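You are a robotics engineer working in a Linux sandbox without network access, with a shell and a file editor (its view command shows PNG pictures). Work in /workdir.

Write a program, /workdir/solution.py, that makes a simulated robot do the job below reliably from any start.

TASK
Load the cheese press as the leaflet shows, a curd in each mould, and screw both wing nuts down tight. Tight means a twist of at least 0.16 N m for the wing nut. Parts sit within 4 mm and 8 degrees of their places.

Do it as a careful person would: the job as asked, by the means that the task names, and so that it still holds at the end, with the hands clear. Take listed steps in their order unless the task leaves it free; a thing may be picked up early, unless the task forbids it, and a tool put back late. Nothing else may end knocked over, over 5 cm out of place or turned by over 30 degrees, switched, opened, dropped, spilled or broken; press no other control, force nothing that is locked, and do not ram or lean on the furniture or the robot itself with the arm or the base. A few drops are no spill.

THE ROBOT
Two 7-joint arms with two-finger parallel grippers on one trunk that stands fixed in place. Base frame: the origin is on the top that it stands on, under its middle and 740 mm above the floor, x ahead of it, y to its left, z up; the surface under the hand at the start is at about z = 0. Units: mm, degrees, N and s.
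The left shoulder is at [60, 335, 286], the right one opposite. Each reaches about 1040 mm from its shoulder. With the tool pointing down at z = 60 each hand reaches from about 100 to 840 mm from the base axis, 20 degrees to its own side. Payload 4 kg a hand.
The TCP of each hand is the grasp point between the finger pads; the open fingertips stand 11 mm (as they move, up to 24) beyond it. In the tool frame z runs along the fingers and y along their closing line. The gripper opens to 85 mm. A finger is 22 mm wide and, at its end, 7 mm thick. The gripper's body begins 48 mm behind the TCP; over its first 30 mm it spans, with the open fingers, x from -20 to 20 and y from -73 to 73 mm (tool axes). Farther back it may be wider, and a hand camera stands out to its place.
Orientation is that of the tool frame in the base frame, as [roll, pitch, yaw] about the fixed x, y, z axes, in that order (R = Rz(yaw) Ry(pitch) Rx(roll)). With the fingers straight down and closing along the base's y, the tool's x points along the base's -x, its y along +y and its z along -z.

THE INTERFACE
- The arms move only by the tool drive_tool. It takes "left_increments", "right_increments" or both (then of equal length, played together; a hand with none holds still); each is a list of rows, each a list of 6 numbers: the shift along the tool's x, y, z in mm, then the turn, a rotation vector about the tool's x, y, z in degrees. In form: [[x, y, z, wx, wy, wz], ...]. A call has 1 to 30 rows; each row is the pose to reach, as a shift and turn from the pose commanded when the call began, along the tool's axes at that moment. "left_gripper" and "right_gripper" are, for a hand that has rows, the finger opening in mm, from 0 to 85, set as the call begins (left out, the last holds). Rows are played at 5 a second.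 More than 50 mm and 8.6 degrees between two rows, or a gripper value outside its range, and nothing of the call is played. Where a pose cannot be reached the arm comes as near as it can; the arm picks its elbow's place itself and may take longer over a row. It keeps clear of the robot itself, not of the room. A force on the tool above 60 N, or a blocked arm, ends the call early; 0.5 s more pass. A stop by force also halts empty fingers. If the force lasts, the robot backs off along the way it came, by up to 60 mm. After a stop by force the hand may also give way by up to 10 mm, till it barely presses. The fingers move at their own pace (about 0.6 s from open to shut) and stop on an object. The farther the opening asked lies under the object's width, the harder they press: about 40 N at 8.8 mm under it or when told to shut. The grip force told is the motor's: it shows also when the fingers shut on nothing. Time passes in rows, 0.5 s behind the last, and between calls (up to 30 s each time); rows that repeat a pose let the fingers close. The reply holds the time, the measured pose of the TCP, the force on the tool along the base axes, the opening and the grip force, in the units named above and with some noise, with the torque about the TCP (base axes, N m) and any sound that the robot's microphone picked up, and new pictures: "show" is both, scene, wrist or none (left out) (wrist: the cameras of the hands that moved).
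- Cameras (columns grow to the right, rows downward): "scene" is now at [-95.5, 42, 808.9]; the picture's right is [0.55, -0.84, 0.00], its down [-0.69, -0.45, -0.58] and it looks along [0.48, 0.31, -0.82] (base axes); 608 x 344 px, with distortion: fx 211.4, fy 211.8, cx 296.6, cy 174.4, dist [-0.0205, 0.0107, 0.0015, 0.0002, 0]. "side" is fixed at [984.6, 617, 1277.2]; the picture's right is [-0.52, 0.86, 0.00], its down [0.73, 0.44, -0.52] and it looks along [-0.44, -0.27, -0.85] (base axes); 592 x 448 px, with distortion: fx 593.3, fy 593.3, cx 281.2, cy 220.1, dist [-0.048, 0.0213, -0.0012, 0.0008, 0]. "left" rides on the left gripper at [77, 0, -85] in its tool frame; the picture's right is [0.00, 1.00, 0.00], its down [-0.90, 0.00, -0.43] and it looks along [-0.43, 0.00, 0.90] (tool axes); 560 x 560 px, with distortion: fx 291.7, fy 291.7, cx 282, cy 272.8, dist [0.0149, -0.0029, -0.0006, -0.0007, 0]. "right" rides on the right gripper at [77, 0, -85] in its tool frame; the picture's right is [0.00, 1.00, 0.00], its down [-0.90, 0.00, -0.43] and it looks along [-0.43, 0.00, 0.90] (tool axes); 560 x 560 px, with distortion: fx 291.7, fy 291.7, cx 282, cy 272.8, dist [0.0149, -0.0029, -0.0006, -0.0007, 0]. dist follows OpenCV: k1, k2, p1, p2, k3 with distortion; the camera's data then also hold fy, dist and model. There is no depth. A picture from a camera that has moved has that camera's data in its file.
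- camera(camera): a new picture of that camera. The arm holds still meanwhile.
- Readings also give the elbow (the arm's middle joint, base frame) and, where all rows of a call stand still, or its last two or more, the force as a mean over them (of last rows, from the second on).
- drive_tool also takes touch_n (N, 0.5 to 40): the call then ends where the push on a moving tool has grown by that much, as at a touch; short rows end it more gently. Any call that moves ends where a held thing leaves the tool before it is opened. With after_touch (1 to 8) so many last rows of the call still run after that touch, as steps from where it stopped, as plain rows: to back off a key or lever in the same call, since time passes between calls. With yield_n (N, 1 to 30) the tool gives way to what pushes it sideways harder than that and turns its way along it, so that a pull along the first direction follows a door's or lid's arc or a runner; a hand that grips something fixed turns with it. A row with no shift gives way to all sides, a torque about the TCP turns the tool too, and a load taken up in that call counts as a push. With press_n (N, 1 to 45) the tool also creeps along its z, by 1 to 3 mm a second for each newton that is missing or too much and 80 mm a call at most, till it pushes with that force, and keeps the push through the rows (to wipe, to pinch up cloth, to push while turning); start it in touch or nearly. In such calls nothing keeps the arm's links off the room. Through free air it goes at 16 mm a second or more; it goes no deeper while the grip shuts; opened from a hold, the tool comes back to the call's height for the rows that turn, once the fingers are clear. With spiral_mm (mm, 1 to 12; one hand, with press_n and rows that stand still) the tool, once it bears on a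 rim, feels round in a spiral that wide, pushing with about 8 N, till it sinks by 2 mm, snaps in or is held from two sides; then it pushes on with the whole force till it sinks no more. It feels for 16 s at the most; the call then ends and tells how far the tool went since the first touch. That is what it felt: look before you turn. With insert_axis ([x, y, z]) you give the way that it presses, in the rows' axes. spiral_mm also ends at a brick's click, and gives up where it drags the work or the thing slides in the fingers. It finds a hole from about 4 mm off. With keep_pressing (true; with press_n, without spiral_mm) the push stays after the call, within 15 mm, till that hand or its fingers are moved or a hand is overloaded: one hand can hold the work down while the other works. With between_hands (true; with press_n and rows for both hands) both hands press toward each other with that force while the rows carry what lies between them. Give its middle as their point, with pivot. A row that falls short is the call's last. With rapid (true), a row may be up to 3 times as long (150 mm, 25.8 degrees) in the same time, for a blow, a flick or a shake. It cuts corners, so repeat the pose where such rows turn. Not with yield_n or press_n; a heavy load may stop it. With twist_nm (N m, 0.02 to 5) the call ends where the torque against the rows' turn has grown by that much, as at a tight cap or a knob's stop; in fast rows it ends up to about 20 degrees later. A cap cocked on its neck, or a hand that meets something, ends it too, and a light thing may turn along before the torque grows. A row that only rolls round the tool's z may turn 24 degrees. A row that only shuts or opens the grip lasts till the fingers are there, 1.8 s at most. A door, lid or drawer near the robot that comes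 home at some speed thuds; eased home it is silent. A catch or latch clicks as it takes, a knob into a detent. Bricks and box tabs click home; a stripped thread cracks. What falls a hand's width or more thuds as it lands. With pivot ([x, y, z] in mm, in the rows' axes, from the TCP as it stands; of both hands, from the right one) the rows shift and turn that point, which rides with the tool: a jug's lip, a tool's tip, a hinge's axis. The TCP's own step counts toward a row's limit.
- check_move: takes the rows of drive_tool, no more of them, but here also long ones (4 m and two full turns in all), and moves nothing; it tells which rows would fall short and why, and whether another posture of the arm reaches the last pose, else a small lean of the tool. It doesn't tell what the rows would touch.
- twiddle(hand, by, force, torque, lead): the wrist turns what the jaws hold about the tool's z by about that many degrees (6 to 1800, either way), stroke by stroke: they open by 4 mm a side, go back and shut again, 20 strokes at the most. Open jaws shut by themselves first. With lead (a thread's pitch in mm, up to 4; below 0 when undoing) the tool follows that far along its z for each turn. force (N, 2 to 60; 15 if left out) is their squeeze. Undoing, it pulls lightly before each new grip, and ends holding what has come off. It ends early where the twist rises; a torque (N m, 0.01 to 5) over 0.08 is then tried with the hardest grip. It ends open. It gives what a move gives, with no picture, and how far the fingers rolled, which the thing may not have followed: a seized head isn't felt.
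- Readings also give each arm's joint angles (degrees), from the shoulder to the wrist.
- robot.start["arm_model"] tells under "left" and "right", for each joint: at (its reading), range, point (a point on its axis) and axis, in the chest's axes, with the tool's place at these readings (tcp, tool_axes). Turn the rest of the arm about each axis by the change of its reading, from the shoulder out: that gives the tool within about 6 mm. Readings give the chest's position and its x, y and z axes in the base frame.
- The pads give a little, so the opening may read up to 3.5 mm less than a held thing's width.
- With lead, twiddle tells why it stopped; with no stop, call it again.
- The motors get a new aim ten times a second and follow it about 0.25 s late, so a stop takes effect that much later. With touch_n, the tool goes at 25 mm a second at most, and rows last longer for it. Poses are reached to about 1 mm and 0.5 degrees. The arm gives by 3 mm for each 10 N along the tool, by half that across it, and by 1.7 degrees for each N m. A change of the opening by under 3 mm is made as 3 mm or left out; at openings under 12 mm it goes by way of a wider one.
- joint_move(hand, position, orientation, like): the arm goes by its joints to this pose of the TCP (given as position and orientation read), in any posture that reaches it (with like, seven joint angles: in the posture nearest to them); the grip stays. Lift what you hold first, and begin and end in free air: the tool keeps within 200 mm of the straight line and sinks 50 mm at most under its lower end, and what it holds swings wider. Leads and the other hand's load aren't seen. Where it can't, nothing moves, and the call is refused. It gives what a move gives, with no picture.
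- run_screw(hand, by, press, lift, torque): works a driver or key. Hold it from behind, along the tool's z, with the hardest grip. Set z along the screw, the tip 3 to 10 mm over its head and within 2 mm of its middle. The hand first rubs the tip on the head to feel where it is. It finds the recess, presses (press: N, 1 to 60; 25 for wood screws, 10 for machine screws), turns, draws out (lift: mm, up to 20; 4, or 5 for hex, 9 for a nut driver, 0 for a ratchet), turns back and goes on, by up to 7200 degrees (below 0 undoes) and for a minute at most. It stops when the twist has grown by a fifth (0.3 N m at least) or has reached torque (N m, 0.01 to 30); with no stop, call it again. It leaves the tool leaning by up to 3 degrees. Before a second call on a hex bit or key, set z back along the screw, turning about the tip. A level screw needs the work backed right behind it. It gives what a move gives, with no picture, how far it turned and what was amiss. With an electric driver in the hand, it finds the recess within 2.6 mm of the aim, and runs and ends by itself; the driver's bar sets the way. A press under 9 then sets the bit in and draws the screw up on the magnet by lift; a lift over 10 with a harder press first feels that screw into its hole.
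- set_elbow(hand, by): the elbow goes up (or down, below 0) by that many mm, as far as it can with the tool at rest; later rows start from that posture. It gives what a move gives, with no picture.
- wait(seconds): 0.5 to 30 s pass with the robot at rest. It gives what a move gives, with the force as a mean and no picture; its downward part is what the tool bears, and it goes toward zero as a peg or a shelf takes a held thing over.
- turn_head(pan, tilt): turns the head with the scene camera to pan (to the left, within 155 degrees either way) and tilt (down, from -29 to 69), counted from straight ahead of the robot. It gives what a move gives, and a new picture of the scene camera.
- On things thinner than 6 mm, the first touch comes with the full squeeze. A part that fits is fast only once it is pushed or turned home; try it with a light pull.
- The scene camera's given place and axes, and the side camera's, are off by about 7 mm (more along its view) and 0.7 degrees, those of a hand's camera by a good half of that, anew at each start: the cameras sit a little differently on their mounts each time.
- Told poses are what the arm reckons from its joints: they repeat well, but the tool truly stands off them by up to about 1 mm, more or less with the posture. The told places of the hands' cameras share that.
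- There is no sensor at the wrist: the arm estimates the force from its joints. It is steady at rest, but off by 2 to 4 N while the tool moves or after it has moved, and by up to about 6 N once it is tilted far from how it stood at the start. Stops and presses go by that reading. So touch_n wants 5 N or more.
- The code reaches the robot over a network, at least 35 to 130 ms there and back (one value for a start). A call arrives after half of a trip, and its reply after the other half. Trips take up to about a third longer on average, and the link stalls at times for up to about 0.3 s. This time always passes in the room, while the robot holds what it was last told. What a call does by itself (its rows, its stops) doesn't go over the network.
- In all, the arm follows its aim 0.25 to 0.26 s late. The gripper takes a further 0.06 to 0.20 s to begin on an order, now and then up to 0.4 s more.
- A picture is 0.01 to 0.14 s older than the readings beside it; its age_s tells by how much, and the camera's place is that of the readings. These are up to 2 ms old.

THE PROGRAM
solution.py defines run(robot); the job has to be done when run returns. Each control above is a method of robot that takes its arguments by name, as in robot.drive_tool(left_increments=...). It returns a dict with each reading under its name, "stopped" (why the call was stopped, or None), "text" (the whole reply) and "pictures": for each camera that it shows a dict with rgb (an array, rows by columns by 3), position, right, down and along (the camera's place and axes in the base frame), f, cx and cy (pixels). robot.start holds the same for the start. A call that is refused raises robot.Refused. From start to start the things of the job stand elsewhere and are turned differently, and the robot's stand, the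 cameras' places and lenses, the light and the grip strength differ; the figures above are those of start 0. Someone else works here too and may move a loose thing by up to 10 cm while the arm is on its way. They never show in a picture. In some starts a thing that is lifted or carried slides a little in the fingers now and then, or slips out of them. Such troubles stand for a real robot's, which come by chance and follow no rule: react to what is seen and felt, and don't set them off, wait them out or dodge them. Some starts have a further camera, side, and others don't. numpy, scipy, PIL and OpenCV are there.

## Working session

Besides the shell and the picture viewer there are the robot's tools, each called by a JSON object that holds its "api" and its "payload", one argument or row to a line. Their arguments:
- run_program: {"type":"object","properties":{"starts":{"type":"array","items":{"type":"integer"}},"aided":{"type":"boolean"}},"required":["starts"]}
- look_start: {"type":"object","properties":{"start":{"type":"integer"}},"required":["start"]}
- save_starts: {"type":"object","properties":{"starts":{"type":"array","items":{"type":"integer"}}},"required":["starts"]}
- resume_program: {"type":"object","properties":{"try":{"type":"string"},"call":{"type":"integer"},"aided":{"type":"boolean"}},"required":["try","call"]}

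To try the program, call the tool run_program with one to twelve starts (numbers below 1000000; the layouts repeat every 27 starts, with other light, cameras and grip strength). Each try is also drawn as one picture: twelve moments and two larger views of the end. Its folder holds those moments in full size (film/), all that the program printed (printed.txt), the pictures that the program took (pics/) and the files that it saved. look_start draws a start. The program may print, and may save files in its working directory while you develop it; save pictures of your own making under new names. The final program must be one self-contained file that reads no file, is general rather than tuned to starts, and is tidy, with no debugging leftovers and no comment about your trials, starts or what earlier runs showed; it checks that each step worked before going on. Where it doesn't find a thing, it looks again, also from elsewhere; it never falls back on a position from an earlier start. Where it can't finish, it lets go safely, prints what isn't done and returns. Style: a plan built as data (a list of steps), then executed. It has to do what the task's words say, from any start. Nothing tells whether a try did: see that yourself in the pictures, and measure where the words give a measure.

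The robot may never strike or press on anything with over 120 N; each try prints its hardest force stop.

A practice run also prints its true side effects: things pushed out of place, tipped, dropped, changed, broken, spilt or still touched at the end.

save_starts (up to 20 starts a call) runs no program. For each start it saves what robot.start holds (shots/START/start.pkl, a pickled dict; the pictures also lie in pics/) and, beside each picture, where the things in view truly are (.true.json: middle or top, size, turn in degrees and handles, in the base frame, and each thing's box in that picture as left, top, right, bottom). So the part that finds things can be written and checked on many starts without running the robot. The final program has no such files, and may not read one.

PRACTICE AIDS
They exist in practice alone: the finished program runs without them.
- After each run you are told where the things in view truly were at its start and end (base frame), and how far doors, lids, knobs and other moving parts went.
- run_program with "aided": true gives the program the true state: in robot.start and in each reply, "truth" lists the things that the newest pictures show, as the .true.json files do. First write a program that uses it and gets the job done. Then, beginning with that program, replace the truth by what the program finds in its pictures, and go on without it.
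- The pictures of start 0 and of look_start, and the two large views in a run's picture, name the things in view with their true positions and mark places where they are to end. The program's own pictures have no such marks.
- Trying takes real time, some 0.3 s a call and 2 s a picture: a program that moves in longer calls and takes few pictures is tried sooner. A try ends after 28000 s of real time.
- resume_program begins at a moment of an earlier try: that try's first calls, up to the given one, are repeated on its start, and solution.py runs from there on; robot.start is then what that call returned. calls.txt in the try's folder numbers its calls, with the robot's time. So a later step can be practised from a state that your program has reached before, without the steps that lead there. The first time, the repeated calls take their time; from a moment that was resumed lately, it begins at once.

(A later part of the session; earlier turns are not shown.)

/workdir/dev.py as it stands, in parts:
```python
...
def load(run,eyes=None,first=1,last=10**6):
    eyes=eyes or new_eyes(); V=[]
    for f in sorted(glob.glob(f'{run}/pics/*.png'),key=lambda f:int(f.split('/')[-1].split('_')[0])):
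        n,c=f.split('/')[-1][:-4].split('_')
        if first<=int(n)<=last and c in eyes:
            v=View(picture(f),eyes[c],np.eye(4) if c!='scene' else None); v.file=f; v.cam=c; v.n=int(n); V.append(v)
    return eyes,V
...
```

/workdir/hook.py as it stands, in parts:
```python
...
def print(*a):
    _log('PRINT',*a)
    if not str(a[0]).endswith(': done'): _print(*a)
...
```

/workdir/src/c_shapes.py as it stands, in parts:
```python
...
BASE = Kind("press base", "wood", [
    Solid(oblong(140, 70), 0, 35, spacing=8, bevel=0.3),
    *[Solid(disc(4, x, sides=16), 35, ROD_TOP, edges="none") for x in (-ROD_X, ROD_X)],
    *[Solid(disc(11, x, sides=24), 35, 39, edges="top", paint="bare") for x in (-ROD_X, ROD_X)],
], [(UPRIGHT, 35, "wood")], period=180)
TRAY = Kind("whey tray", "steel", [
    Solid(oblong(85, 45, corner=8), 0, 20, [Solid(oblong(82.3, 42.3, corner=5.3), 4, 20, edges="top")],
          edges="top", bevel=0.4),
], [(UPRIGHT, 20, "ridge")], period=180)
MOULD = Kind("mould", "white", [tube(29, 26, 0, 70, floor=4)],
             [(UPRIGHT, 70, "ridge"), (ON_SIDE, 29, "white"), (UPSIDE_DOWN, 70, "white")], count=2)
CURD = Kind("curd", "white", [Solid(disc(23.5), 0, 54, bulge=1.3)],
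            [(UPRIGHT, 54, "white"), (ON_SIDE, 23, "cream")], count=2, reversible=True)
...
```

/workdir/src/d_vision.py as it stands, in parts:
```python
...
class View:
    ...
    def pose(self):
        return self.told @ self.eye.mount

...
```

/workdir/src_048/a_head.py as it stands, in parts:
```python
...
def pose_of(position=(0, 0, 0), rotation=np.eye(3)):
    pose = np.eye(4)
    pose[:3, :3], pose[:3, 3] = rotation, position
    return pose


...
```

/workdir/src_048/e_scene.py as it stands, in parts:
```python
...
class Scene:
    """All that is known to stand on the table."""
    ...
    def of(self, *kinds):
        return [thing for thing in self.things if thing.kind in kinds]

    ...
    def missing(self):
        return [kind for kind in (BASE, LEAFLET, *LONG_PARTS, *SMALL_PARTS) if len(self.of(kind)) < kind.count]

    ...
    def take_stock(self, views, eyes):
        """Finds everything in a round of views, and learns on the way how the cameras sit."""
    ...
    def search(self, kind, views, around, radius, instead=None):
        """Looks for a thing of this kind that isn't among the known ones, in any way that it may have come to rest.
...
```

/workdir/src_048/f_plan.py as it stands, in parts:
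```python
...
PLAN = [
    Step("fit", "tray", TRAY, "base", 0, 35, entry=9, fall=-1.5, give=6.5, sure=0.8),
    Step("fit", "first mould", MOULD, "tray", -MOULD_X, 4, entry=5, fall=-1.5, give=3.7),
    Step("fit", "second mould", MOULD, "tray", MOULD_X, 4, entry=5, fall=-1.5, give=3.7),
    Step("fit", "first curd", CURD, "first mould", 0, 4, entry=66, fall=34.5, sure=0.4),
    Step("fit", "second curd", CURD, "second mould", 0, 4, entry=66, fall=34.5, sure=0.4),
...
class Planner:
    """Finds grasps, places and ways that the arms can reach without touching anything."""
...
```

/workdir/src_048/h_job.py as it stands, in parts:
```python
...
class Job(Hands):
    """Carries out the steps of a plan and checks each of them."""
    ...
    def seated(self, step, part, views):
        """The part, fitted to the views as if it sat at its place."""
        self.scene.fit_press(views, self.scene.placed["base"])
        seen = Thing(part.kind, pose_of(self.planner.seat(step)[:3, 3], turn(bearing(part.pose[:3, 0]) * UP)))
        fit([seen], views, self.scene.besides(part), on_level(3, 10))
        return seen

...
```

```bash
cd /workdir; ls runs/050_start2020/pics | grep png | tr '\n' ' '; grep -c . runs/050_start2020/calls.txt; grep -n camera runs/050_start2020/calls.txt | awk '{print $1,$2}' | cut -d: -f2 | tr '\n' ';'; cat mont.py; cat st.py; cat tse.py; cat tcu.py
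```

```text
000_left.png 000_right.png 000_scene.png 000_side.png 007_scene.png 009_left.png 011_left.png 014_left.png 016_left.png 018_left.png 021_left.png 023_left.png 026_left.png 028_left.png 031_left.png 034_right.png 037_right.png 039_right.png 042_right.png 044_right.png 046_right.png 049_right.png 051_right.png 054_right.png 056_right.png 059_right.png 061_right.png 070_right.png 072_right.png 089_right.png 101_right.png 106_right.png 108_right.png 124_right.png 136_right.png 146_left.png 148_left.png 152_left.png 157_left.png 160_left.png 165_left.png 167_left.png 181_left.png 191_left.png 195_left.png 197_left.png 217_left.png 232_left.png 235_left.png 242_left.png 245_left.png 248_left.png 251_left.png 254_left.png 257_left.png 261_left.png 264_left.png 267_left.png 274_left.png 276_left.png 278_left.png 280_left.png 282_left.png 284_left.png 286_left.png 289_left.png 291_left.png 293_left.png 297_right.png 299_right.png 301_right.png 304_right.png 306_right.png 308_right.png 310_right.png 312_right.png 314_right.png 316_right.png 318_right.png 321_right.png 326_right.png 328_right.png 365_right.png 372_right.png 380_left.png 389_left.png 399_left.png 408_left.png 418_left.png 429_left.png 435_left.png 437_left.png 439_left.png 441_left.png 443_left.png 445_left.png 448_left.png 450_left.png 452_left.png 454_left.png 458_right.png 460_right.png 462_right.png 464_right.png 466_right.png 468_right.png 470_right.png 473_right.png 475_right.png 477_right.png 479_right.png 481_right.png 485_left.png 487_left.png 491_right.png 494_right.png 496_right.png 498_right.png 500_right.png 502_right.png 504_right.png 458
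7 18.3;9 21.0;11 23.5;13 25.4;15 28.0;17 30.4;19 33.5;21 37.4;23 41.3;25 44.2;28 48.0;30 50.9;32 54.1;34 56.6;36 59.1;38 61.2;40 64.0;42 66.3;44 69.5;46 73.5;48 77.5;50 80.5;56 112.2;58 113.8;72 132.8;82 150.6;86 157.8;88 159.5;102 177.2;113 195.8;121 213.5;123 215.2;127 219.1;131 225.0;134 228.5;138 238.2;140 239.9;153 256.6;162 273.1;166 279.6;168 281.3;186 303.7;200 322.1;203 324.3;209 333.2;212 335.0;215 338.3;218 341.4;221 344.9;224 347.3;227 349.8;230 352.1;233 354.8;239 372.4;241 375.1;243 377.5;245 379.4;247 382.0;249 384.3;251 387.3;253 391.2;255 395.1;257 397.9;261 404.5;263 407.5;265 410.6;267 413.0;269 415.5;271 417.5;273 420.1;275 422.6;277 425.7;279 429.6;281 433.5;283 436.4;288 454.8;290 456.5;325 494.1;332 508.5;339 526.6;347 549.3;356 569.9;365 589.5;374 610.4;384 634.0;390 651.1;392 653.7;394 656.1;396 658.0;398 660.7;400 662.9;402 666.0;404 669.8;406 673.7;408 676.6;412 683.1;414 686.1;416 689.1;418 691.6;420 694.1;422 696.1;424 698.8;426 701.1;428 704.2;430 708.1;432 712.0;434 714.9;438 728.1;440 730.4;444 735.9;446 740.6;448 742.7;450 745.8;452 749.6;454 753.5;456 756.4;import sys,cv2,numpy as np
out=sys.argv[1];cols=int(sys.argv[2]);sc=float(sys.argv[3]);fs=sys.argv[4:]
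ims=[cv2.imread(f) for f in fs]
ims=[cv2.resize(i,None,fx=sc,fy=sc,interpolation=cv2.INTER_CUBIC if sc>1 else cv2.INTER_AREA) for i in ims]
h=max(i.shape[0] for i in ims);w=max(i.shape[1] for i in ims)
rows=(len(ims)+cols-1)//cols
M=np.zeros((rows*h,cols*w,3),np.uint8)
for k,i in enumerate(ims):
    M[k//cols*h:k//cols*h+i.shape[0],k%cols*w:k%cols*w+i.shape[1]]=i
    cv2.putText(M,'/'.join(fs[k].split('/')[-3::2])[-30:],(k%cols*w+2,k//cols*h+12),0,0.45,(0,255,255),1)
cv2.imwrite(out,M)
from dev import *
import pickle
KINDS={k.name:k for k in NAMES.values()}
class Run:
    def __init__(s,run):
        s.run='runs/'+run if '/' not in run else run
        s.S=pickle.load(open(s.run+'/states.pkl','rb'))
        s.files=[f for f in sorted(glob.glob(s.run+'/pics/*.png'),key=lambda f:int(f.split('/')[-1].split('_')[0])) if not f.split('/')[-1].startswith('000')]
        s.eyes=new_eyes(); s.by={x['pic']:x for x in s.S}
        n=[x['pic'] for x in s.S if x['by'][0]=='round_of_views'][:26:2]
        for p in n: s.view(p)
    def view(s,pic):
        x=s.by[pic]; f=s.files[pic-1]; assert x['side'] in f,(f,x['side'])
        eye=s.eyes[x['side']]; eye.mount=x['mount'].copy(); v=View(picture(f),eye,x['tool']); v.x=x
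        if x['held']: v.load=[Thing(KINDS[x['held'][0]],x['tool']@x['held'][1])]
        return v
    def scene(s,pic):
        sc=Scene([np.array([60,335,286.]),np.array([60,-335,286.])])
        for k,p,n in s.by[pic]['things']:
            t=Thing(KINDS[k],p.copy()); sc.things.append(t)
            if n: sc.placed[n]=t
        sc.margin=np.full((500,375),100,np.float32)
        return sc
    def true(s,pic,thing):
        c=[t for t in s.by[pic]['truth'] if NAMES[t['name']] is thing.kind]
        return min(c,key=lambda t:np.linalg.norm(thing.middle-t['centre'])) if c else None
def overlay(v,things,others,centre,half,size=560,reach=3):
    uv,l=v.project(centre); sc=size/(2*half)
    im=cv2.resize(v.rgb[...,::-1].copy(),None,fx=sc,fy=sc,interpolation=cv2.INTER_CUBIC)
    for t in things:
        tr=trace(t,v,[o for o in [*things,*others] if o is not t],reach)
        if tr is None: continue
        for (u,w),o,s in zip(v.project(tr[0])[0],tr[2],tr[3]):
            c=(128,128,128) if s<.3 else (0,255,0) if abs(o)<.7 else (0,0,255) if o>0 else (255,0,0)
            cv2.circle(im,(int(((u+.5)*sc-.5)*8),int(((w+.5)*sc-.5)*8)),10,c,-1,shift=3)
    return cv2.getRectSubPix(im,(size,size),tuple(map(float,(uv+.5)*sc-.5)))
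def ortho(v,pose,z,xr,yr,s=6):
    X,Y=np.meshgrid(np.arange(xr[0],xr[1],1/s),np.arange(yr[1],yr[0],-1/s))
    im=sample(v.rgb,v.project(carry(pose,np.stack([X,Y,X*0+z],-1)))[0])[...,::-1].copy()
    for x in range(xr[0],xr[1],5):
        cv2.line(im,(int((x-xr[0])*s),0),(int((x-xr[0])*s),6),(0,255,255))
        if x%10==0: cv2.putText(im,str(x),(int((x-xr[0])*s)-8,18),0,.4,(0,255,255))
    for y in range(yr[0],yr[1],5):
        cv2.line(im,(0,int((yr[1]-y)*s)),(6,int((yr[1]-y)*s)),(0,255,255))
        if y%10==0: cv2.putText(im,str(y),(8,int((yr[1]-y)*s)+4),0,.4,(0,255,255))
    return im
from st import *
import re
# replay of the in-place check
want=sys.argv[1].split(',')
for run in sorted(sum([glob.glob(f'runs/{n}*') for n in sys.argv[2:]],[])):
    try: R=Run(run)
    except Exception: continue
    out=[]
    for x in R.S:
        if x['by'][0]!='in_place' or not any(w in x['step'] for w in want): continue
        p=x['pic']; step=[s for s in PLAN if s.name==x['step']][0]; sc=R.scene(p); V=[R.view(p)]
        job=Job.__new__(Job); job.scene=sc; job.planner=Planner(sc,[]); seat=job.planner.seat(step)
        part=min(sc.loose(step.kind),key=lambda t:np.linalg.norm(t.pose[:3,3]-seat[:3,3])); others=sc.besides(part)
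        seen=job.seated(step,part,V); t=R.true(p,seen)
        if t is None: continue
        free=replace(seen); fit([free],V,others,LOOSE,(8,5,3,2,2)); ro=rock(seen,V,others)
        top=lambda a:a.corners[:,2].max()-seen.corners[:,2].max()
        dz=t['centre'][2]-seen.middle[2]
        out.append(f"{'BAD' if abs(dz)>1.1 or t['tilt']%180>1 else ''}{seen.score:.2f} f{free.score-seen.score:+.2f}/{top(free):.1f}/{free.tilt:.1f} r{ro.score-seen.score:+.2f}/{top(ro):.0f}")
    print(run[5:].replace('start',''),*out,flush=True,sep=' | ')
from st import *
import re
def replay(run):
    R=Run(run)
    for l in open(R.run+'/log.txt'):
        m=re.match(r'\[\d+ p(\d+) \d+s\]  search ([a-z ]+) (\d+) (\d+)',l)
        if not m: continue
        p,n,rad=int(m[1]),int(m[3]),int(m[4]); kind=KINDS[m[2]]
        if rad!=160 or n==0 or p not in R.by: continue
        V=[R.view(q) for q in range(p-n+1,p+1)]; sc=R.scene(p)
        v=V[0]; o,d=v.pose[:3,3],v.pose[:3,2]; around=o-d*o[2]/d[2]
        L=sc.loose(kind); inst=min(L,key=lambda t:np.linalg.norm(t.middle-around)) if L and len(sc.of(kind))==kind.count else None
        old={t:t.middle for t in sc.things}; t0=time.time(); asked=[]; s0=sc.search
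        sc.search=lambda *a:(asked.append(a[0].name),s0(*a))[1]
        sc.catch_up(V,around,rad,inst)
        out=[]
        for t in sc.things:
            if np.linalg.norm(t.middle-old[t])>.01:
                T=[np.array(x['centre']) for q in range(p-n+1,p+1) for x in R.by[q]['truth'] if NAMES[x['name']] is t.kind]
                out.append(f"{t.kind.name} moved {np.linalg.norm(t.middle-old[t]):.0f} err {min([999]+[np.linalg.norm(old[t]-c) for c in T]):.0f}->{min([999]+[np.linalg.norm(t.middle-c) for c in T]):.0f}")
        if asked: print(run[5:],p,kind.name,asked,out,f'{time.time()-t0:.1f}s',flush=True)
        if '141' in run and p>36: break
for r in sys.argv[1:]: replay(r)
```

```bash
cd /workdir && P=runs/050_start2020/pics; python3 mont.py /tmp/m.png 3 0.9 $P/197_left.png $P/217_left.png $P/232_left.png $P/235_left.png $P/242_left.png $P/245_left.png $P/248_left.png $P/251_left.png $P/254_left.png; cat src/d_vision.py
```

```text
# ---------------------------------------------------------------- seeing

# Colours are told against the table's: ranges of log brightness, of log(red / green) and of log(blue / green).
COLOURS = {
    "table": [(-0.3, 0.15), (-0.012, 0.012), (-0.012, 0.012)],
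    "white": [(0.38, 9.0), (-0.06, 0.03), (-0.13, 0.03)],
    "cream": [(0.0, 9.0), (-0.04, 0.05), (-0.22, -0.07)],
    "blue": [(-1.2, 0.5), (-1.0, -0.25), (0.22, 1.0)],
    "brass": [(-1.3, 0.7), (0.03, 0.45), (-2.0, -0.42)],
    "red": [(-0.8, 0.0), (0.22, 0.4), (-0.27, -0.1)],
    "wood": [(-0.05, 0.35), (0.08, 0.18), (-0.3, -0.17)],
    "slate": [(-0.8, -0.4), (-0.1, -0.045), (0.06, 0.13)],
}
COLOUR_FADE = (0.18, 0.04, 0.05)

# What grows from the background into a thing: weights for brightness, red, blue and fine texture.
TONES = {"white": (1.7, 0, 0, 0), "steel": (3.0, 0, 0, 0), "coil": (2.0, 0, 0, 0.9), "blue": (0, -1.3, 1.3, 0),
         "brass": (0, 0, -1.8, 0), "red": (0, 3.6, 0, 0), "wood": (0, 2.0, -3.3, 0), "slate": (-2.4, 0, 0, 0),
         "bare": (1.0, -1.5, 2.0, 0)}


def blur(image, sigma):
    return cv2.GaussianBlur(image, (0, 0), sigma)


class Eye:
    """What is learnt about one camera: how it sits on its mount, and the colour it gives the table."""

    def __init__(self, shift, twist, blind=False):
        self.mount, self.slack = np.eye(4), np.repeat([float(shift), twist], 3)
        self.tints, self.exposures, self.blind = np.zeros((80, 80)), [], blind

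    def note(self, logs):
        self.exposures.append(np.median(logs[:len(logs) // 2, :, 0]))
        logs = logs[self.lit(logs) & (logs[..., 0] < max(5.3, self.exposure() + 0.15))]
        self.tints += np.histogram2d(logs[:, 1], logs[:, 2], 80, [(-0.16, 0.16)] * 2)[0]

    def exposure(self):
        return np.median(self.exposures)

    def lit(self, logs):
        return logs[..., 0] > min(4.4, self.exposure() - 0.4)

    def tint(self):
        return (np.array(np.unravel_index(blur(self.tints, 1).argmax(), self.tints.shape)) + 0.5) * 0.004 - 0.16


class View:
    """A picture without distortion, and the camera that took it."""

    def __init__(self, picture, eye, tool=None):
        self.lens = np.array([[picture["f"], 0, picture["cx"]], [0, picture.get("fy", picture["f"]), picture["cy"]], [0, 0, 1]])
        distortion = np.array(picture.get("dist", np.zeros(5)), float)
        self.rgb = cv2.undistort(np.ascontiguousarray(picture["rgb"]), self.lens, distortion)
        u, _, v = np.linalg.svd(np.array([picture["right"], picture["down"], picture["along"]], float).T)
        self.told, self.eye, self.tool, self.on_hand = pose_of(picture["position"], u @ v), eye, tool, tool is not None
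        self.up, self.shadowed, self.load, self.zoom = UP, 0.1, [], float(np.clip(380 / self.told[2, 3], 1, 2.5))
        eye.note(blur(self.logs(), 2)[::3, ::3])

    def logs(self):
        logs = np.log(blur(self.rgb.astype(np.float32), 0.6) + 4)
        return np.stack([logs.mean(-1), logs[..., 0] - logs[..., 1], logs[..., 2] - logs[..., 1]], -1)

    @property
    def pose(self):
        return self.told @ self.eye.mount

    @cached_property
    def tones(self):
        """Log brightness, redness and blueness against the table's, and fine texture."""
        tint, colours = self.eye.tint(), self.logs()
        logs = blur(colours, 2)[::3, ::3].reshape(-1, 3)
        table = logs[(np.abs(logs[:, 1:] - tint) < 0.008).all(1) & self.eye.lit(logs), 0]
        colours -= np.array([np.percentile(table, 55) if len(table) > 600 else self.eye.exposure(), *tint], np.float32)
        return np.dstack([colours, np.clip(3 * blur(self.ridges(colours), 1.5 * self.zoom), 0, 1)])

    def ridges(self, colours):
        """How much each pixel lies on a thin, bright, grey line."""
        brightness = blur(colours[..., 0], 0.4 * self.zoom)
        probe = cv2.getStructuringElement(cv2.MORPH_ELLIPSE, (2 * int(3 * self.zoom) + 1,) * 2)
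        lines = brightness - cv2.morphologyEx(brightness, cv2.MORPH_OPEN, probe)
        return np.clip(lines / 0.15 - 0.15, 0, 1) * np.clip(2 - np.abs(colours[..., 2]) / 0.1, 0, 1)

    @cached_property
    def clear(self):
        """Where the picture shows the room and not the gripper or its own border."""
        covered = np.zeros(self.rgb.shape[:2], np.uint8)
        if self.on_hand:
            dark = ((self.tones[..., 0] < -0.8) & (np.abs(self.tones[..., 1:3]) < 0.16).all(-1)).astype(np.uint8)
            dark[:int(0.55 * len(dark))] = 0
            labels = cv2.connectedComponents(cv2.morphologyEx(dark, cv2.MORPH_OPEN, np.ones((3, 3))))[1]
            covered = np.isin(labels, np.setdiff1d(labels[-12], 0)).astype(np.uint8)
            covered = cv2.morphologyEx(covered, cv2.MORPH_CLOSE, np.ones((17, 17)))
        covered[(self.rgb.max(-1) == 0) | self.eye.blind] = 1
        covered[[0, -1]] = covered[:, [0, -1]] = 1
        return cv2.dilate(covered, np.ones((7, 7))) == 0

    def paint(self, name):
        """How much each pixel looks like this paint, from 0 to 1."""
        if name not in COLOURS:
            return self.ridges(self.tones) if name == "ridge" else self.tones[..., 3]
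        outside = [np.maximum(low - tone, tone - high) / fade
                   for tone, (low, high), fade in zip(cv2.split(self.tones), COLOURS[name], COLOUR_FADE)]
        return np.clip(1 - np.max(outside, axis=0), 0, 1)

    def from_tool(self):
        """The same view with all places told in the axes of the tool that carries the camera."""
        view = copy(self)
        view.tones, view.clear, view.told = self.tones, self.clear, inverse(self.tool) @ self.told
        view.up, view.shadowed, view.load = self.tool[2, :3], 0.6, []
        return view

    def project(self, points):
        """The pixels of the points, and the points in the camera's axes."""
        local = carry(inverse(self.pose), points)
        return local[..., :2] / np.maximum(local[..., 2:], 1) * np.diag(self.lens)[:2] + self.lens[:2, 2], local

    def shows(self, points):
        pixels, local = self.project(points)
        return (sample(self.clear.view(np.uint8), pixels) > 0) & (local[..., 2] > 30)

    def worth(self, hiders):
        """How much each pixel tells about what lies on the table, from 0 to 255."""
        columns, rows = np.meshgrid(*[np.arange(n, dtype=np.float32) for n in self.clear.shape[::-1]])
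        x, y = (columns - self.lens[0, 2]) / self.lens[0, 0], (rows - self.lens[1, 2]) / self.lens[1, 1]
        up = self.pose[2, :3]
        steepness = -(x * up[0] + y * up[1] + up[2]) / np.sqrt(x * x + y * y + 1)
        worth = (255 * np.clip(2 * steepness - 0.8, 0, 1) * self.clear).astype(np.uint8)
        for thing in hiders:
            for solid in thing.kind.solids:
                shares = np.linspace(0, 1, 12)[:, None, None]
                low, high = np.split(carry(thing.pose, solid.corners), 2)
                pixels, local = self.project(np.concatenate([*(low + shares * (high - low)),
                                                             *(low + shares * (np.roll(low, 1, axis=0) - low)),
                                                             *(high + shares * (np.roll(high, 1, axis=0) - high))]))
                if (local[:, 2] > 20).sum() > 2:
                    cv2.fillConvexPoly(worth, cv2.convexHull(pixels[local[:, 2] > 20].astype(np.int32)), 0)
        return worth


def sample(image, pixels):
    shape = pixels.shape[:-1]
    grid = np.clip(pixels, -9, 9999).astype(np.float32).reshape(-1, shape[-1] if shape else 1, 2)
    return cv2.remap(image, grid, None, cv2.INTER_LINEAR).reshape(shape + image.shape[2:])


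class Chart:
    """Several views, laid over each other as seen from straight above."""

    def __init__(self, views, low, high, hiders=(), cell=2.0):
        self.views, self.low, self.cell, self.layers = views, np.array(low, float), cell, {}
        self.size = tuple(int(n) for n in (np.array(high) - self.low) / cell)
        self.worths, self.painted = [view.worth(hiders) for view in views], {}

    def layer(self, paint, height):
        """How much the views agree on the paint at this height."""
        if (paint, height) not in self.layers:
            total = np.zeros(self.size[::-1] + (2,), np.float32)
            plane = np.array([[self.cell, 0, self.low[0]], [0, self.cell, self.low[1]], [0, 0, height], [0, 0, 1]])
            if paint not in self.painted:
                self.painted = {paint: [np.dstack([(view.paint(paint) * worth + 0.5).astype(np.uint8), worth])
                                        for view, worth in zip(self.views, self.worths)]}
            for view, image in zip(self.views, self.painted[paint]):
                total += cv2.warpPerspective(image, view.lens @ inverse(view.pose)[:3] @ plane, self.size,
                                             flags=cv2.INTER_LINEAR | cv2.WARP_INVERSE_MAP)
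            self.layers[paint, height] = total[..., 0] / (total[..., 1] + 75)
        return self.layers[paint, height]

    def cells(self):
        return self.low + self.cell * np.stack(np.meshgrid(*map(np.arange, self.size)), -1)

    def at(self, layer, points):
        return sample(layer, (np.asarray(points)[..., :2] - self.low) / self.cell)

    def vacant(self, things):
        """The cells that none of these things stands on."""
        taken = np.zeros(self.size[::-1], np.uint8)
        for thing in things:
            cv2.fillConvexPoly(taken, cv2.convexHull(((thing.corners[:, :2] - self.low) / self.cell).astype(np.int32)), 1)
        return taken == 0

    def table(self):
        """The cells within the table's outline."""
        seen = cv2.morphologyEx((self.layer("table", 0) > 0.5).astype(np.uint8), cv2.MORPH_OPEN, np.ones((5, 5)))
        if not seen.any():
            return np.ones_like(seen, bool)
        _, labels, stats, _ = cv2.connectedComponentsWithStats(seen)
        outline = cv2.convexHull(cv2.findNonZero((labels == 1 + stats[1:, cv2.CC_STAT_AREA].argmax()).astype(np.uint8)))
        return cv2.fillConvexPoly(np.zeros_like(seen), outline, 1) > 0

    def inside_table(self):
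        """How far each cell lies inside the table's outline."""
        table = self.table().astype(np.uint8)
        return self.cell * (cv2.distanceTransform(table, cv2.DIST_L2, 5) - cv2.distanceTransform(1 - table, cv2.DIST_L2, 5))

    def stencil(self, kind, pose, paint):
        """Positive where the thing shows its paint from above, negative around and in its holes."""
        fine = self.cell / 4
        half = 4 * int((kind.radius + 14) / self.cell)
        body = np.zeros((2 * half + 4, 2 * half + 4), np.uint8)

        def fill(solid, value):
            corners = carry(pose, solid.corners)[:, :2] / fine + half + 1.5
            cv2.fillConvexPoly(body, cv2.convexHull(np.round(corners * 8).astype(np.int32)), value, shift=3)

        for solid in kind.solids:
            fill(solid, 1)
        around = cv2.distanceTransform(1 - body, cv2.DIST_L2, 3) * fine
        if pose[2, 2] > 0.9:
            for hole in (hole for solid in kind.solids for hole in solid.holes):
                fill(hole, 0)
        gap = cv2.distanceTransform(1 - body, cv2.DIST_L2, 3) * fine
        blank = (gap > 1.5) & (np.maximum(around, gap) < (5 if paint == "ridge" else 12))
        stencil = (body / body.sum() - blank / blank.sum()).astype(np.float32)
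        return 16 * cv2.resize(stencil, None, fx=0.25, fy=0.25, interpolation=cv2.INTER_AREA)

    def guesses(self, kind, rest, support, count, where=None):
        """The likeliest places for a thing that lies in this way."""
        rotation, height, paint = rest
        layer = self.layer(paint, height + support)
        level_axis = abs(rotation[2, 2]) < 0.9
        span = 360 if level_axis else kind.period
        yaws = np.arange(0, span, min(15, (80 if paint == "ridge" else 160) * self.cell / kind.radius)) if span else [0.0]
        best, best_yaw = np.full(layer.shape, -1, np.float32), np.zeros(layer.shape, np.float32)
        for yaw in yaws:
            score = cv2.filter2D(layer, -1, self.stencil(kind, kind.resting(rotation, 0, 0, yaw), paint),
                                 borderType=cv2.BORDER_CONSTANT)
            best_yaw[score > best] = yaw
            best = np.maximum(best, score)
        found = []
        if where is not None:
            best[~where] = -1
        for _ in range(count):
            _, score, _, (column, row) = cv2.minMaxLoc(best)
            if score > 0.1:
                x, y = self.low + self.cell * np.array([column, row])
                found.append(Thing(kind, kind.resting(rotation, x, y, best_yaw[row, column], support), look=score))
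            cv2.circle(best, (column, row), int(min(kind.radius, 40) / self.cell), -1, -1)
        return found


def trace(thing, view, others, reach):
    """Looks for the thing's edges near where they should be. For each visible sample it returns the point,
    how its pixel moves across the edge per mm, the offset found in pixels, the edge's strength and its trust."""
    origin, rotation = view.pose[:3, 3], thing.pose[:3, :3]
    points, first, second = np.moveaxis(thing.kind.edges @ rotation.T, 1, 0)
    points = points + thing.pose[:3, 3]
    sight = unit(origin - points)
    facing = [(normal * sight).sum(1) for normal in (first, second)]
    outline = (facing[0] > 0) != (facing[1] > 0)
    shading = (first - second) @ view.up
    crease = (np.minimum(*facing) > 0) & (np.abs(shading) > 0.5) & (np.abs((first * second).sum(1)) < 0.5)
    keep = np.flatnonzero((outline | crease) & view.shows(points))
    for other in [thing, *view.load, *others]:
        if len(keep):
            keep = keep[~other.hides(origin, points[keep])]
    if len(keep) < 6:
        return None
    points, first, second, outline, shading = (a[keep] for a in (points, first, second, outline, shading))
    inward = np.where(outline[:, None], -first - second, np.where(shading[:, None] > 0, -second, -first))
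    across = unit(np.cross(np.cross(first, second), sight[keep]))
    across *= np.sign((across * inward).sum(1))[:, None]
    pixels, local = view.project(points)
    normal = across @ view.pose[:3, :2]
    rate = across * (view.lens[0, 0] / local[:, 2] / np.linalg.norm(normal, axis=1))[:, None]
    offsets = np.arange(-reach - 1.5, reach + 1.6, 0.5)
    profiles = sample(view.tones, pixels[:, None] + unit(normal)[:, None] * offsets[:, None])
    profiles[..., 0] = np.exp(profiles[..., 0])
    tone = np.where(outline[:, None], thing.kind.edge_tones[keep], TONES["steel"])
    profiles = (profiles * tone[:, None]).sum(-1)
    slopes, offsets = profiles[:, 4:] - profiles[:, :-4], offsets[2:-2]
    before, middle, after = slopes[:, :-2], slopes[:, 1:-1], slopes[:, 2:]
    peaks = np.where((middle >= before) & (middle > after), np.clip(middle, 0, 0.6), 0)
    best = np.arange(len(keep)), (peaks * np.exp(-0.5 * (offsets[1:-1] / reach) ** 2)).argmax(1)
    bend = np.maximum(2 * middle[best] - before[best] - after[best], 1e-6)
    offset = offsets[1:-1][best[1]] + np.clip(0.25 * (after[best] - before[best]) / bend, -0.25, 0.25)
    underneath = np.minimum(first @ view.up, second @ view.up) < -0.8
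    return points, rate, offset, np.clip((peaks[best] - 0.04) / 0.2, 0, 1), np.where(underneath, view.shadowed, 1)


FIXED = 0.001
LOOSE = (30, 30, 6, 15, 15, 30)


def on_level(shift=30.0, twist=30.0):
    """The slack of a thing that stays flat on its support."""
    return shift, shift, FIXED, FIXED, FIXED, twist


def fit(things, views, others=(), slack=LOOSE, reaches=(5, 3, 2, 2), eyes=(), axes=np.eye(3), as_one=False):
    """Moves the things, and the given eyes on their mounts, till their edges lie on those in the views.
    slack tells how far a thing may shift along and turn about the axes. Sets each thing's score."""
    leaders = {thing: things[0] if as_one else thing for thing in things}
    blocks = {item: slice(6 * i, 6 * i + 6) for i, item in enumerate([*dict.fromkeys(leaders.values()), *eyes])}
    both = np.kron(np.eye(2), axes)
    stiffness = np.kron(np.eye(len(blocks)), both @ np.diag(np.array(slack, float) ** -2) @ both.T)
    moved = np.zeros(6 * len(blocks))
    for eye in eyes:
        stiffness[blocks[eye], blocks[eye]] = np.diag(eye.slack ** -2)
        moved[blocks[eye]] = np.r_[eye.mount[:3, 3], Rotation.from_matrix(eye.mount[:3, :3]).as_rotvec(degrees=True)]
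    for reach in reaches:
        matrix, vector = stiffness.copy(), -stiffness @ moved
        pivots = {thing: leader.middle for thing, leader in leaders.items()}
        for thing, leader in leaders.items():
            hiders, agreed, thing.sight = [t for t in [*things, *others] if t is not thing], 0.0, 0.0
            for view in views:
                traced = trace(thing, view, hiders, reach)
                if traced is None:
                    continue
                points, rate, offset, strength, trust = traced
                rows = np.zeros((len(points), len(moved)))
                rows[:, blocks[leader]] = np.c_[rate, np.radians(np.cross(points - pivots[thing], rate))]
                if view.eye in blocks:
                    lever = np.radians(np.cross(points - view.pose[:3, 3], rate))
                    rows[:, blocks[view.eye]] = -np.c_[rate @ view.pose[:3, :3], lever @ view.pose[:3, :3]]
                weight = strength * trust / (1 + (offset / (0.3 * reach)) ** 2) * min(1, 40 / trust.sum()) * 2
                matrix += rows.T @ (rows * weight[:, None])
                vector += rows.T @ (offset * weight)
                agreed += (strength * trust * np.clip(2.5 - 1.25 * np.abs(offset), 0, 1)).sum()
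                thing.sight += trust.sum()
            thing.score = agreed / (thing.sight + 8)
        step = np.linalg.solve(matrix, vector)
        moved += step
        for thing, leader in leaders.items():
            thing.pose = nudged(thing.pose, pivots[thing], step[blocks[leader]])
        for eye in eyes:
            eye.mount = eye.mount @ pose_of(step[blocks[eye]][:3], turn(step[blocks[eye]][3:]))
```

View /tmp/m.png

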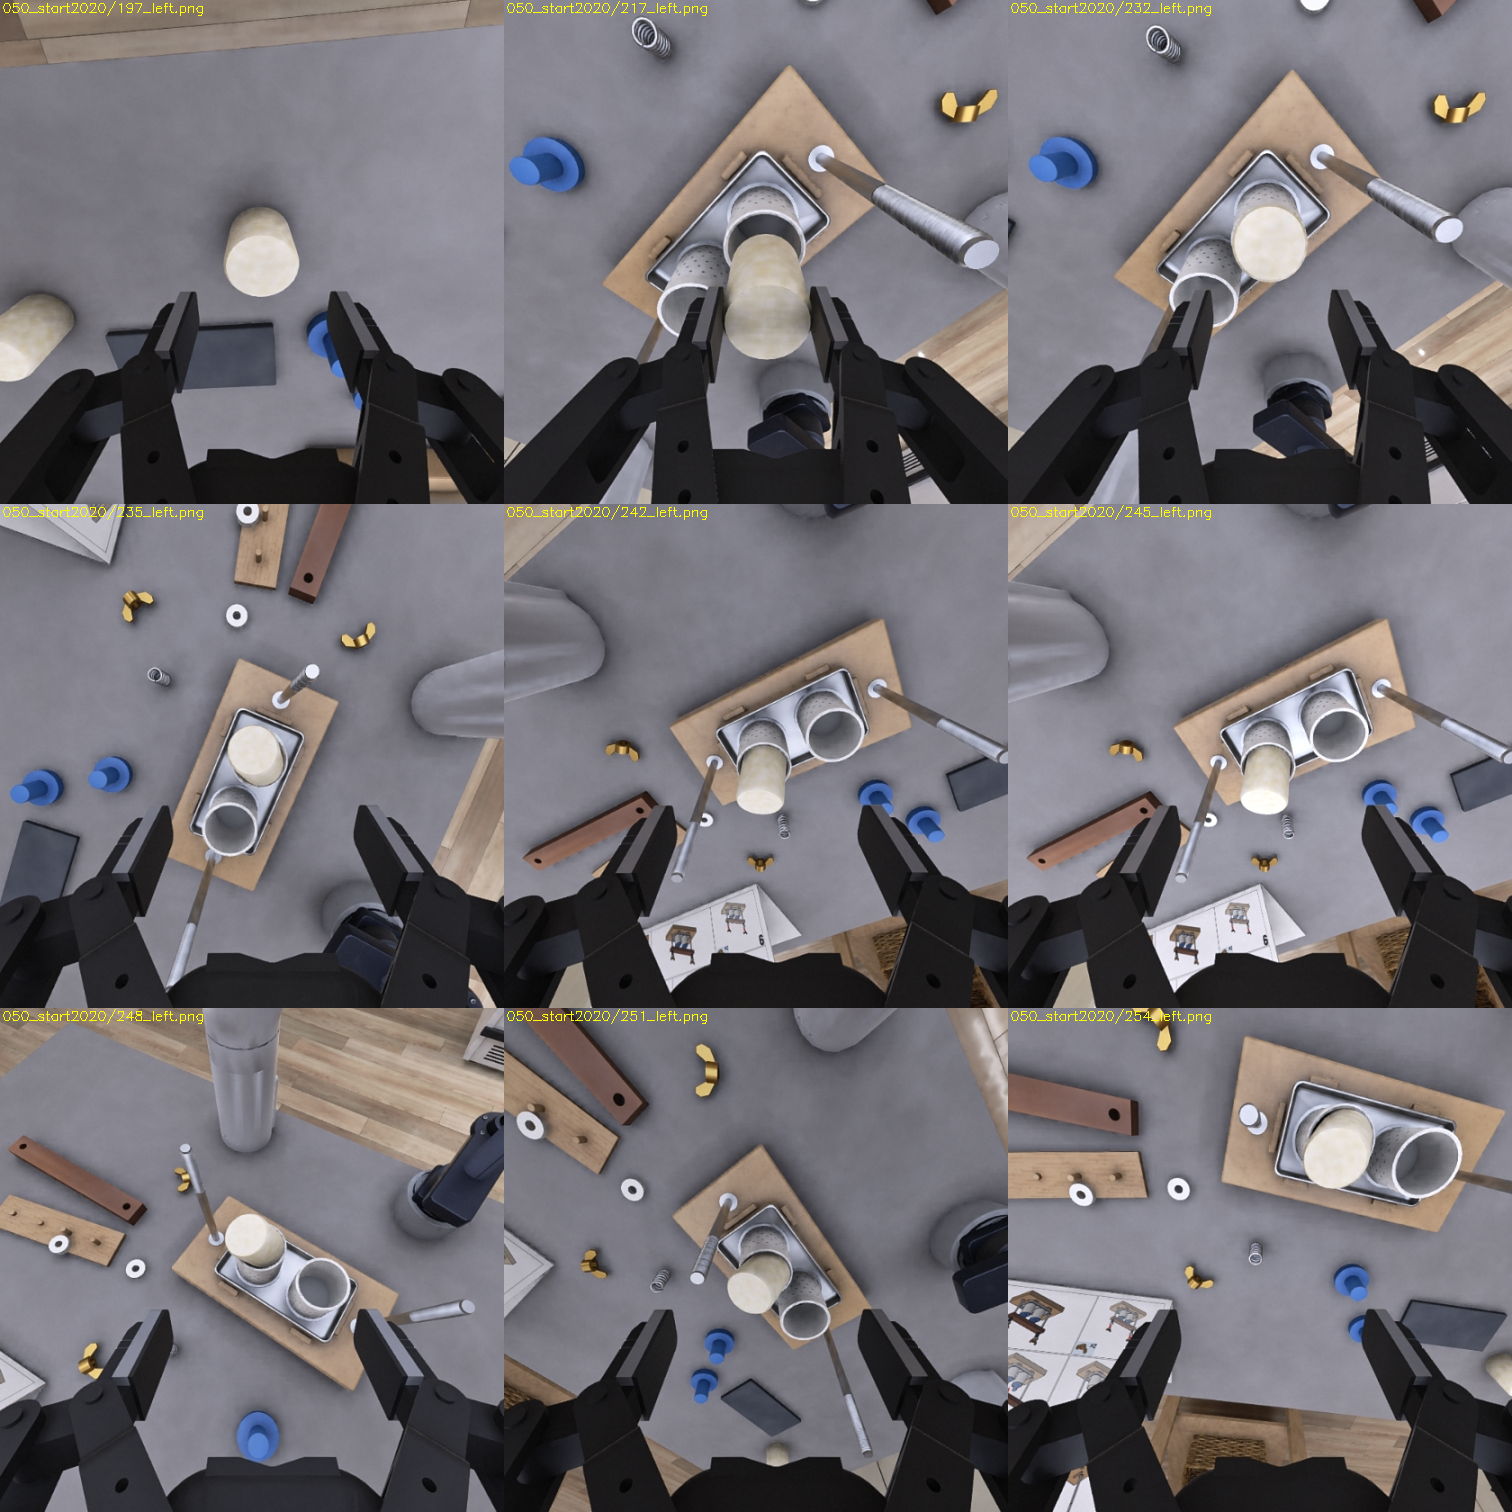

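```bash
cd /workdir && P=runs/050_start2020/pics; python3 mont.py /tmp/m.png 3 0.8 $P/326_right.png $P/328_right.png $P/365_right.png $P/372_right.png $P/380_left.png $P/389_left.png; sed -n '186,200p;288,326p' runs/050_start2020/calls.txt | awk '{printf "%s:%s ",$1,$4}'; cat dev.py; cat $P/217_left.json | head -c 900; grep -n "def seat" -A32 src/f_plan.py; grep -n "def off_centre" -A14 src/f_plan.py
```

```text
186:camera 187:drive_tool 188:drive_tool 189:drive_tool 190:drive_tool 191:drive_tool 192:wait 193:drive_tool 194:wait 195:wait 196:drive_tool 197:drive_tool 198:drive_tool 199:drive_tool 200:camera 288:camera 289:drive_tool 290:camera 291:drive_tool 292:drive_tool 293:drive_tool 294:drive_tool 295:drive_tool 296:drive_tool 297:drive_tool 298:drive_tool 299:drive_tool 300:wait 301:wait 302:wait 303:wait 304:wait 305:wait 306:wait 307:wait 308:wait 309:wait 310:wait 311:wait 312:wait 313:wait 314:wait 315:wait 316:wait 317:wait 318:wait 319:wait 320:drive_tool 321:drive_tool 322:drive_tool 323:check_move 324:drive_tool 325:camera 326:drive_tool import glob,json,sys,time,types,numpy as np,cv2
np.set_printoptions(suppress=True,precision=2,linewidth=200)
src=''.join(open(f).read() for f in sorted(glob.glob('/workdir/src/*.py')))
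open('/tmp/sol_dev.py','w').write(src); sys.path.insert(0,'/tmp')
from sol_dev import *
import sol_dev as S
from cam import hcat,vcat
NAMES={'cheese follower':FOLLOWER,'cheese mould':MOULD,'cheese press base':BASE,'coil spring':SPRING,'fresh curd':CURD,'leaflet':LEAFLET,'pressing bar':BAR,'thick washer':WASHER,'whey tray':TRAY,'wing nut':NUT,'slate board':SLATE,'peg board':PEG_BOARD}
def picture(f):
    d=json.load(open(f.replace('.png','.json'))); d['rgb']=cv2.imread(f)[...,::-1]; return d
def new_eyes(): return {'left':Eye(3,.4),'right':Eye(3,.4),'scene':Eye(7,.7)}
def load(run,eyes=None,first=1,last=10**6):
    eyes=eyes or new_eyes(); V=[]
    for f in sorted(glob.glob(f'{run}/pics/*.png'),key=lambda f:int(f.split('/')[-1].split('_')[0])):
        n,c=f.split('/')[-1][:-4].split('_')
        if first<=int(n)<=last and c in eyes:
            v=View(picture(f),eyes[c],np.eye(4) if c!='scene' else None); v.file=f; v.cam=c; v.n=int(n); V.append(v)
    return eyes,V
def truth(run):
    out=[]
    for t in json.load(open(run+'/survey.json'))['truth']:
        k=NAMES[t['name']]; R=turn([90,0,0]) if k is NUT else ON_SIDE if t['tilt']==90 else UPRIGHT
        th=Thing(k,k.resting(R,*t['centre'][:2],t['yaw'],t['foot_top_z'][0])); th.t=t; out.append(th)
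    return out
def draw(view,things,scale=1,col=(0,255,0),reach=None):
    im=cv2.resize(view.rgb[...,::-1].copy(),None,fx=scale,fy=scale,interpolation=cv2.INTER_CUBIC)
    for t in things:
        tr=trace(t,view,[o for o in things if o is not t],reach or 2)
        if tr is None: continue
        for (u,v),o,s in zip(view.project(tr[0])[0],tr[2],tr[3]):
            c=col if (s>.5 and abs(o)<1.2) else (0,0,255)
            cv2.circle(im,(int(((u+.5)*scale-.5)*8),int(((v+.5)*scale-.5)*8)),4 if scale>1 else 1,c,-1,shift=3)
    return im
def crop(view,things,thing,size=250,half=None):
    uv,l=view.project(thing.middle); h=half or max(20,int(thing.kind.radius*1.3*view.lens[0,0]/l[2])); s=size/(2*h)
    return cv2.getRectSubPix(draw(view,things,s),(size,size),tuple(map(float,(uv+.5)*s-.5)))
{"position": [311.9, -192.2, 274.2], "right": [-0.6271, -0.7789, -0.0005], "down": [-0.7031, 0.5658, 0.4308], "along": [-0.3352, 0.2705, -0.9025], "f": 291.7, "cx": 282.0, "cy": 272.8, "fy": 291.7, "dist": [0.0149, -0.0029, -0.0006, -0.0007, 0], "model": "radial", "age_s": 0.045}328:    def seat(self, step):
329-        """The pose that the step's part is to take."""
330-        under = self.scene.placed[step.onto].pose
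331-        return pose_of(carry(under, [step.x, 0, step.z]), turn(bearing(under[:3, 0]) * UP))
332-
333-    def off_centre(self, step):
334-        """How far the play of the tray and the mould has taken a seat from its place over the base."""
335-        seat = self.seat(step)[:3, 3]
336-        places = carry(self.scene.placed["base"].pose, np.array([[-MOULD_X, 0, 0], [MOULD_X, 0, 0]]))
337-        return np.clip(min((seat - places) * [1, 1, 0], key=np.linalg.norm), -1.8, 1.8)
338-
339:    def seatings(self, step, grasp, part):
340-        """The tool poses that set the held part at its place, with their costs, the best first."""
341-        if abs(grasp.lean) > grasp.hold.lean:
342-            return []
343-        arm, seat = grasp.arm, shifted(self.seat(step), step.fall * UP)
344-        yaws = np.arange(0, 360, 180 if step.kind in LONG_PARTS else 10)
345-        poses = np.array([seat @ pose_of(rotation=turn(yaw * UP)) @ inverse(grasp.held) for yaw in yaws])
346-        cost = self.rate(arm, poses, grasp.release, np.r_[0, np.arange(8, step.over, 16), step.over], ignore=[part])
347-        if step.kind is NUT:
348-            cost += [0 if np.isfinite(c) and self.can_turn(arm, pose, START_TURN) else np.inf for pose, c in zip(poses, cost)]
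349-        cost += ((grasp.lean - 8) / 35) ** 2 + 7 * arm.blind
350-        return [(cost[i], poses[i]) for i in np.argsort(cost) if np.isfinite(cost[i])]
351-
352-    def aimed(self, step, grasp, like):
353-        """The tool pose nearest to a planned one that sets the part, as it is held now, at its place."""
354-        seat = shifted(self.seat(step), step.fall * UP)
355-        yaw = bearing((like @ grasp.held)[:3, 0]) - bearing(seat[:3, 0])
356-        if step.kind in LONG_PARTS:
357-            yaw = 180 * round(yaw / 180)
358-        return seat @ pose_of(rotation=turn(yaw * UP)) @ inverse(grasp.held)
359-
360-    def can_turn(self, arm, pose, by):
361-        """Whether the hand can turn this far clockwise from the pose, within the wrist's range."""
362-        turned = np.array([pose @ pose_of(rotation=turn(angle * UP)) for angle in np.linspace(0, by, 13)])
363-        return arm.ease(turned).min() > 0 and self.room(arm, turned, CLEAR_OF_WINGS, self.scene.of(NUT)).min() > 0
364-
365-    def turning_start(self, place, first):
366-        """An arm that can work a nut at this place, and the heading at which its strokes begin."""
367-        for arm in sorted(self.arms, key=lambda arm: arm is not first):
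368-            start = bearing(place - arm.shoulder) + 140
369-            if self.can_turn(arm, tool_pose(place, start), 280):
370-                return arm, start
371-        raise Trouble("no arm can turn the nut")
333:    def off_centre(self, step):
334-        """How far the play of the tray and the mould has taken a seat from its place over the base."""
335-        seat = self.seat(step)[:3, 3]
336-        places = carry(self.scene.placed["base"].pose, np.array([[-MOULD_X, 0, 0], [MOULD_X, 0, 0]]))
337-        return np.clip(min((seat - places) * [1, 1, 0], key=np.linalg.norm), -1.8, 1.8)
338-
339-    def seatings(self, step, grasp, part):
340-        """The tool poses that set the held part at its place, with their costs, the best first."""
341-        if abs(grasp.lean) > grasp.hold.lean:
342-            return []
343-        arm, seat = grasp.arm, shifted(self.seat(step), step.fall * UP)
344-        yaws = np.arange(0, 360, 180 if step.kind in LONG_PARTS else 10)
345-        poses = np.array([seat @ pose_of(rotation=turn(yaw * UP)) @ inverse(grasp.held) for yaw in yaws])
346-        cost = self.rate(arm, poses, grasp.release, np.r_[0, np.arange(8, step.over, 16), step.over], ignore=[part])
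347-        if step.kind is NUT:
```

View /tmp/m.png

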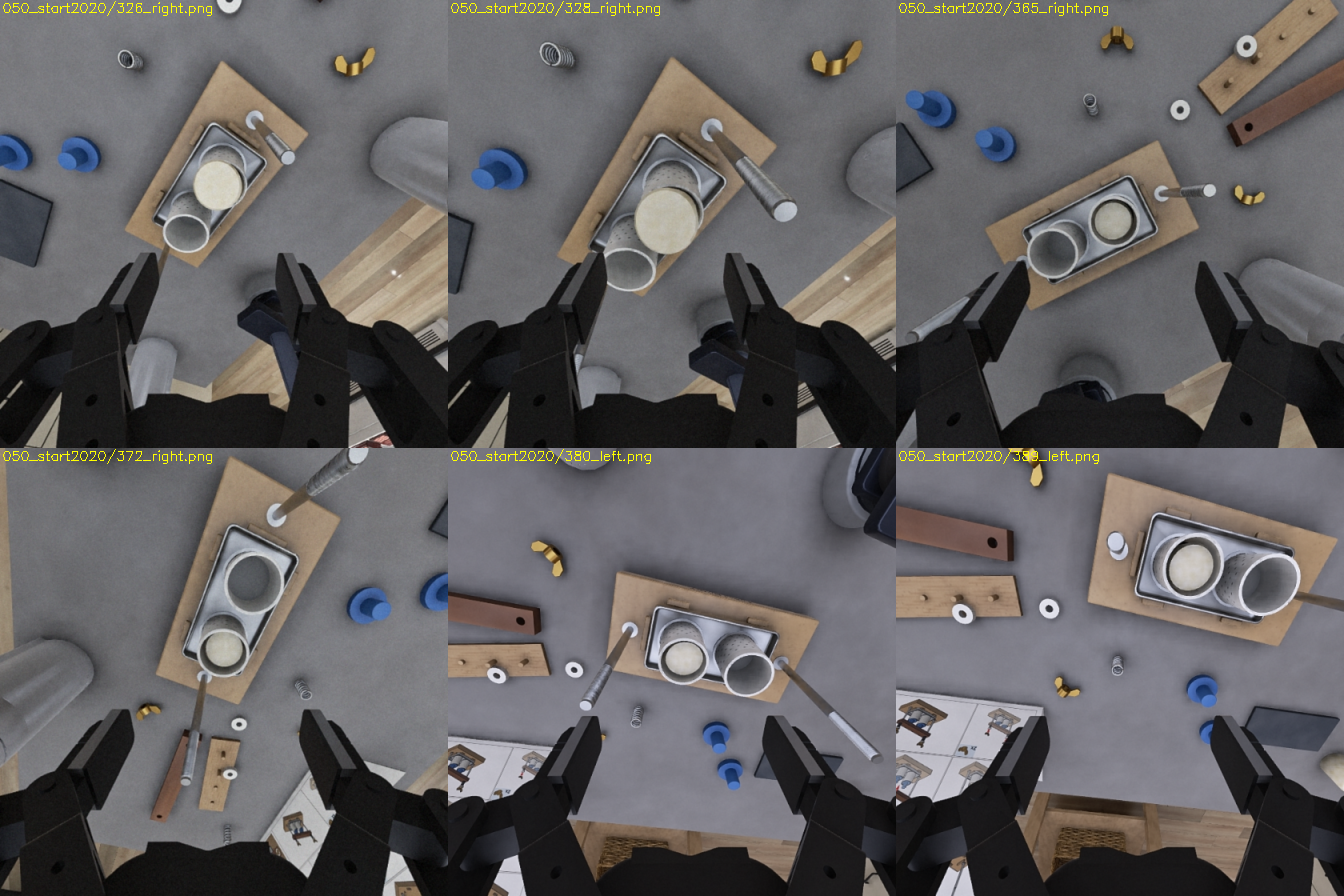

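```bash
cd /workdir && cat > t2020.py <<'E'
from dev import *
import pickle,os
run='runs/050_start2020'
eyes,V=load(run,last=61)
sc=Scene([np.array([60,335,286.]),np.array([60,-335,286.])])
sc.take_stock(V,eyes.values())
print(len(sc.things),[k.name for k in sc.missing()])
base=sc.of(BASE)[0]; sc.placed['base']=base
tray=sc.of(TRAY)[0]; tray.pose=pose_of([247,-103,35],base.pose[:3,:3]); sc.placed['tray']=tray
m=sc.of(MOULD); m[0].pose=pose_of([252,-141,39]); m[1].pose=pose_of([242,-64,39]); sc.placed['first mould'],sc.placed['second mould']=m
curd=min(sc.of(CURD),key=lambda t:np.linalg.norm(t.middle-[580,136,27]))
job=Job.__new__(Job); job.scene=sc; job.planner=Planner(sc,[])
def views(*ns): return [load(run,eyes,n,n)[1][0] for n in ns]
if __name__=='__main__':
  for ns in [(191,),(232,),(232,235,242),(245,248),(326,328),(365,),(372,),(380,),(365,372),(365,372,380),(380,389)]:
    W=views(*ns); o=[]
    for step in PLAN[3:5]:
        s=job.seated(step,curd,W); o.append(f'{s.score:.2f}/{s.sight:.0f} {s.middle}')
    print(ns,*o)
  for ns in [(245,248,251),(365,372,380)]:
    W=views(*ns); f=sc.search(CURD,W,np.array([252,-141,70.]),160,curd); print(ns,f and (f.score,f.look,f.middle,f.tilt))
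E
python3 t2020.py
```

```text
18 []
(191,) 0.00/12 [ 252.03 -140.68   70.  ] 0.01/44 [242.54 -64.42  70.  ]
(232,) 0.14/32 [ 253.29 -141.8    70.  ] 0.00/16 [242.3  -63.62  70.  ]
(232, 235, 242) 0.19/126 [ 253.96 -141.9    70.  ] 0.00/85 [242.07 -63.74  70.  ]
(245, 248) 0.22/75 [ 250.61 -141.01   70.  ] 0.00/75 [241.51 -65.5   70.  ]
(326, 328) 0.27/79 [ 252.34 -140.63   70.  ] 0.00/49 [242.6 -63.5  70. ]
(365,) 0.61/55 [ 252.4  -139.38   70.  ] 0.00/44 [241.6  -62.93  70.  ]
(372,) 0.51/39 [ 253.07 -139.71   70.  ] 0.04/55 [243.34 -64.74  70.  ]
(380,) 0.65/44 [ 252.18 -140.07   70.  ] 0.00/29 [241.61 -64.11  70.  ]
(365, 372) 0.59/92 [ 252.6  -139.53   70.  ] 0.02/85 [242.99 -65.9   70.  ]
(365, 372, 380) 0.64/137 [ 252.59 -139.67   70.  ] 0.02/106 [242.88 -66.51  70.  ]
(380, 389) 0.59/95 [ 251.88 -140.21   70.  ] 0.00/59 [241.64 -64.12  70.  ]
(245, 248, 251) (np.float64(0.3503805083453862), 0.6349292397499084, array([ 258.55, -145.6 ,  129.42]), 89.61374704867994)
(365, 372, 380) None
```

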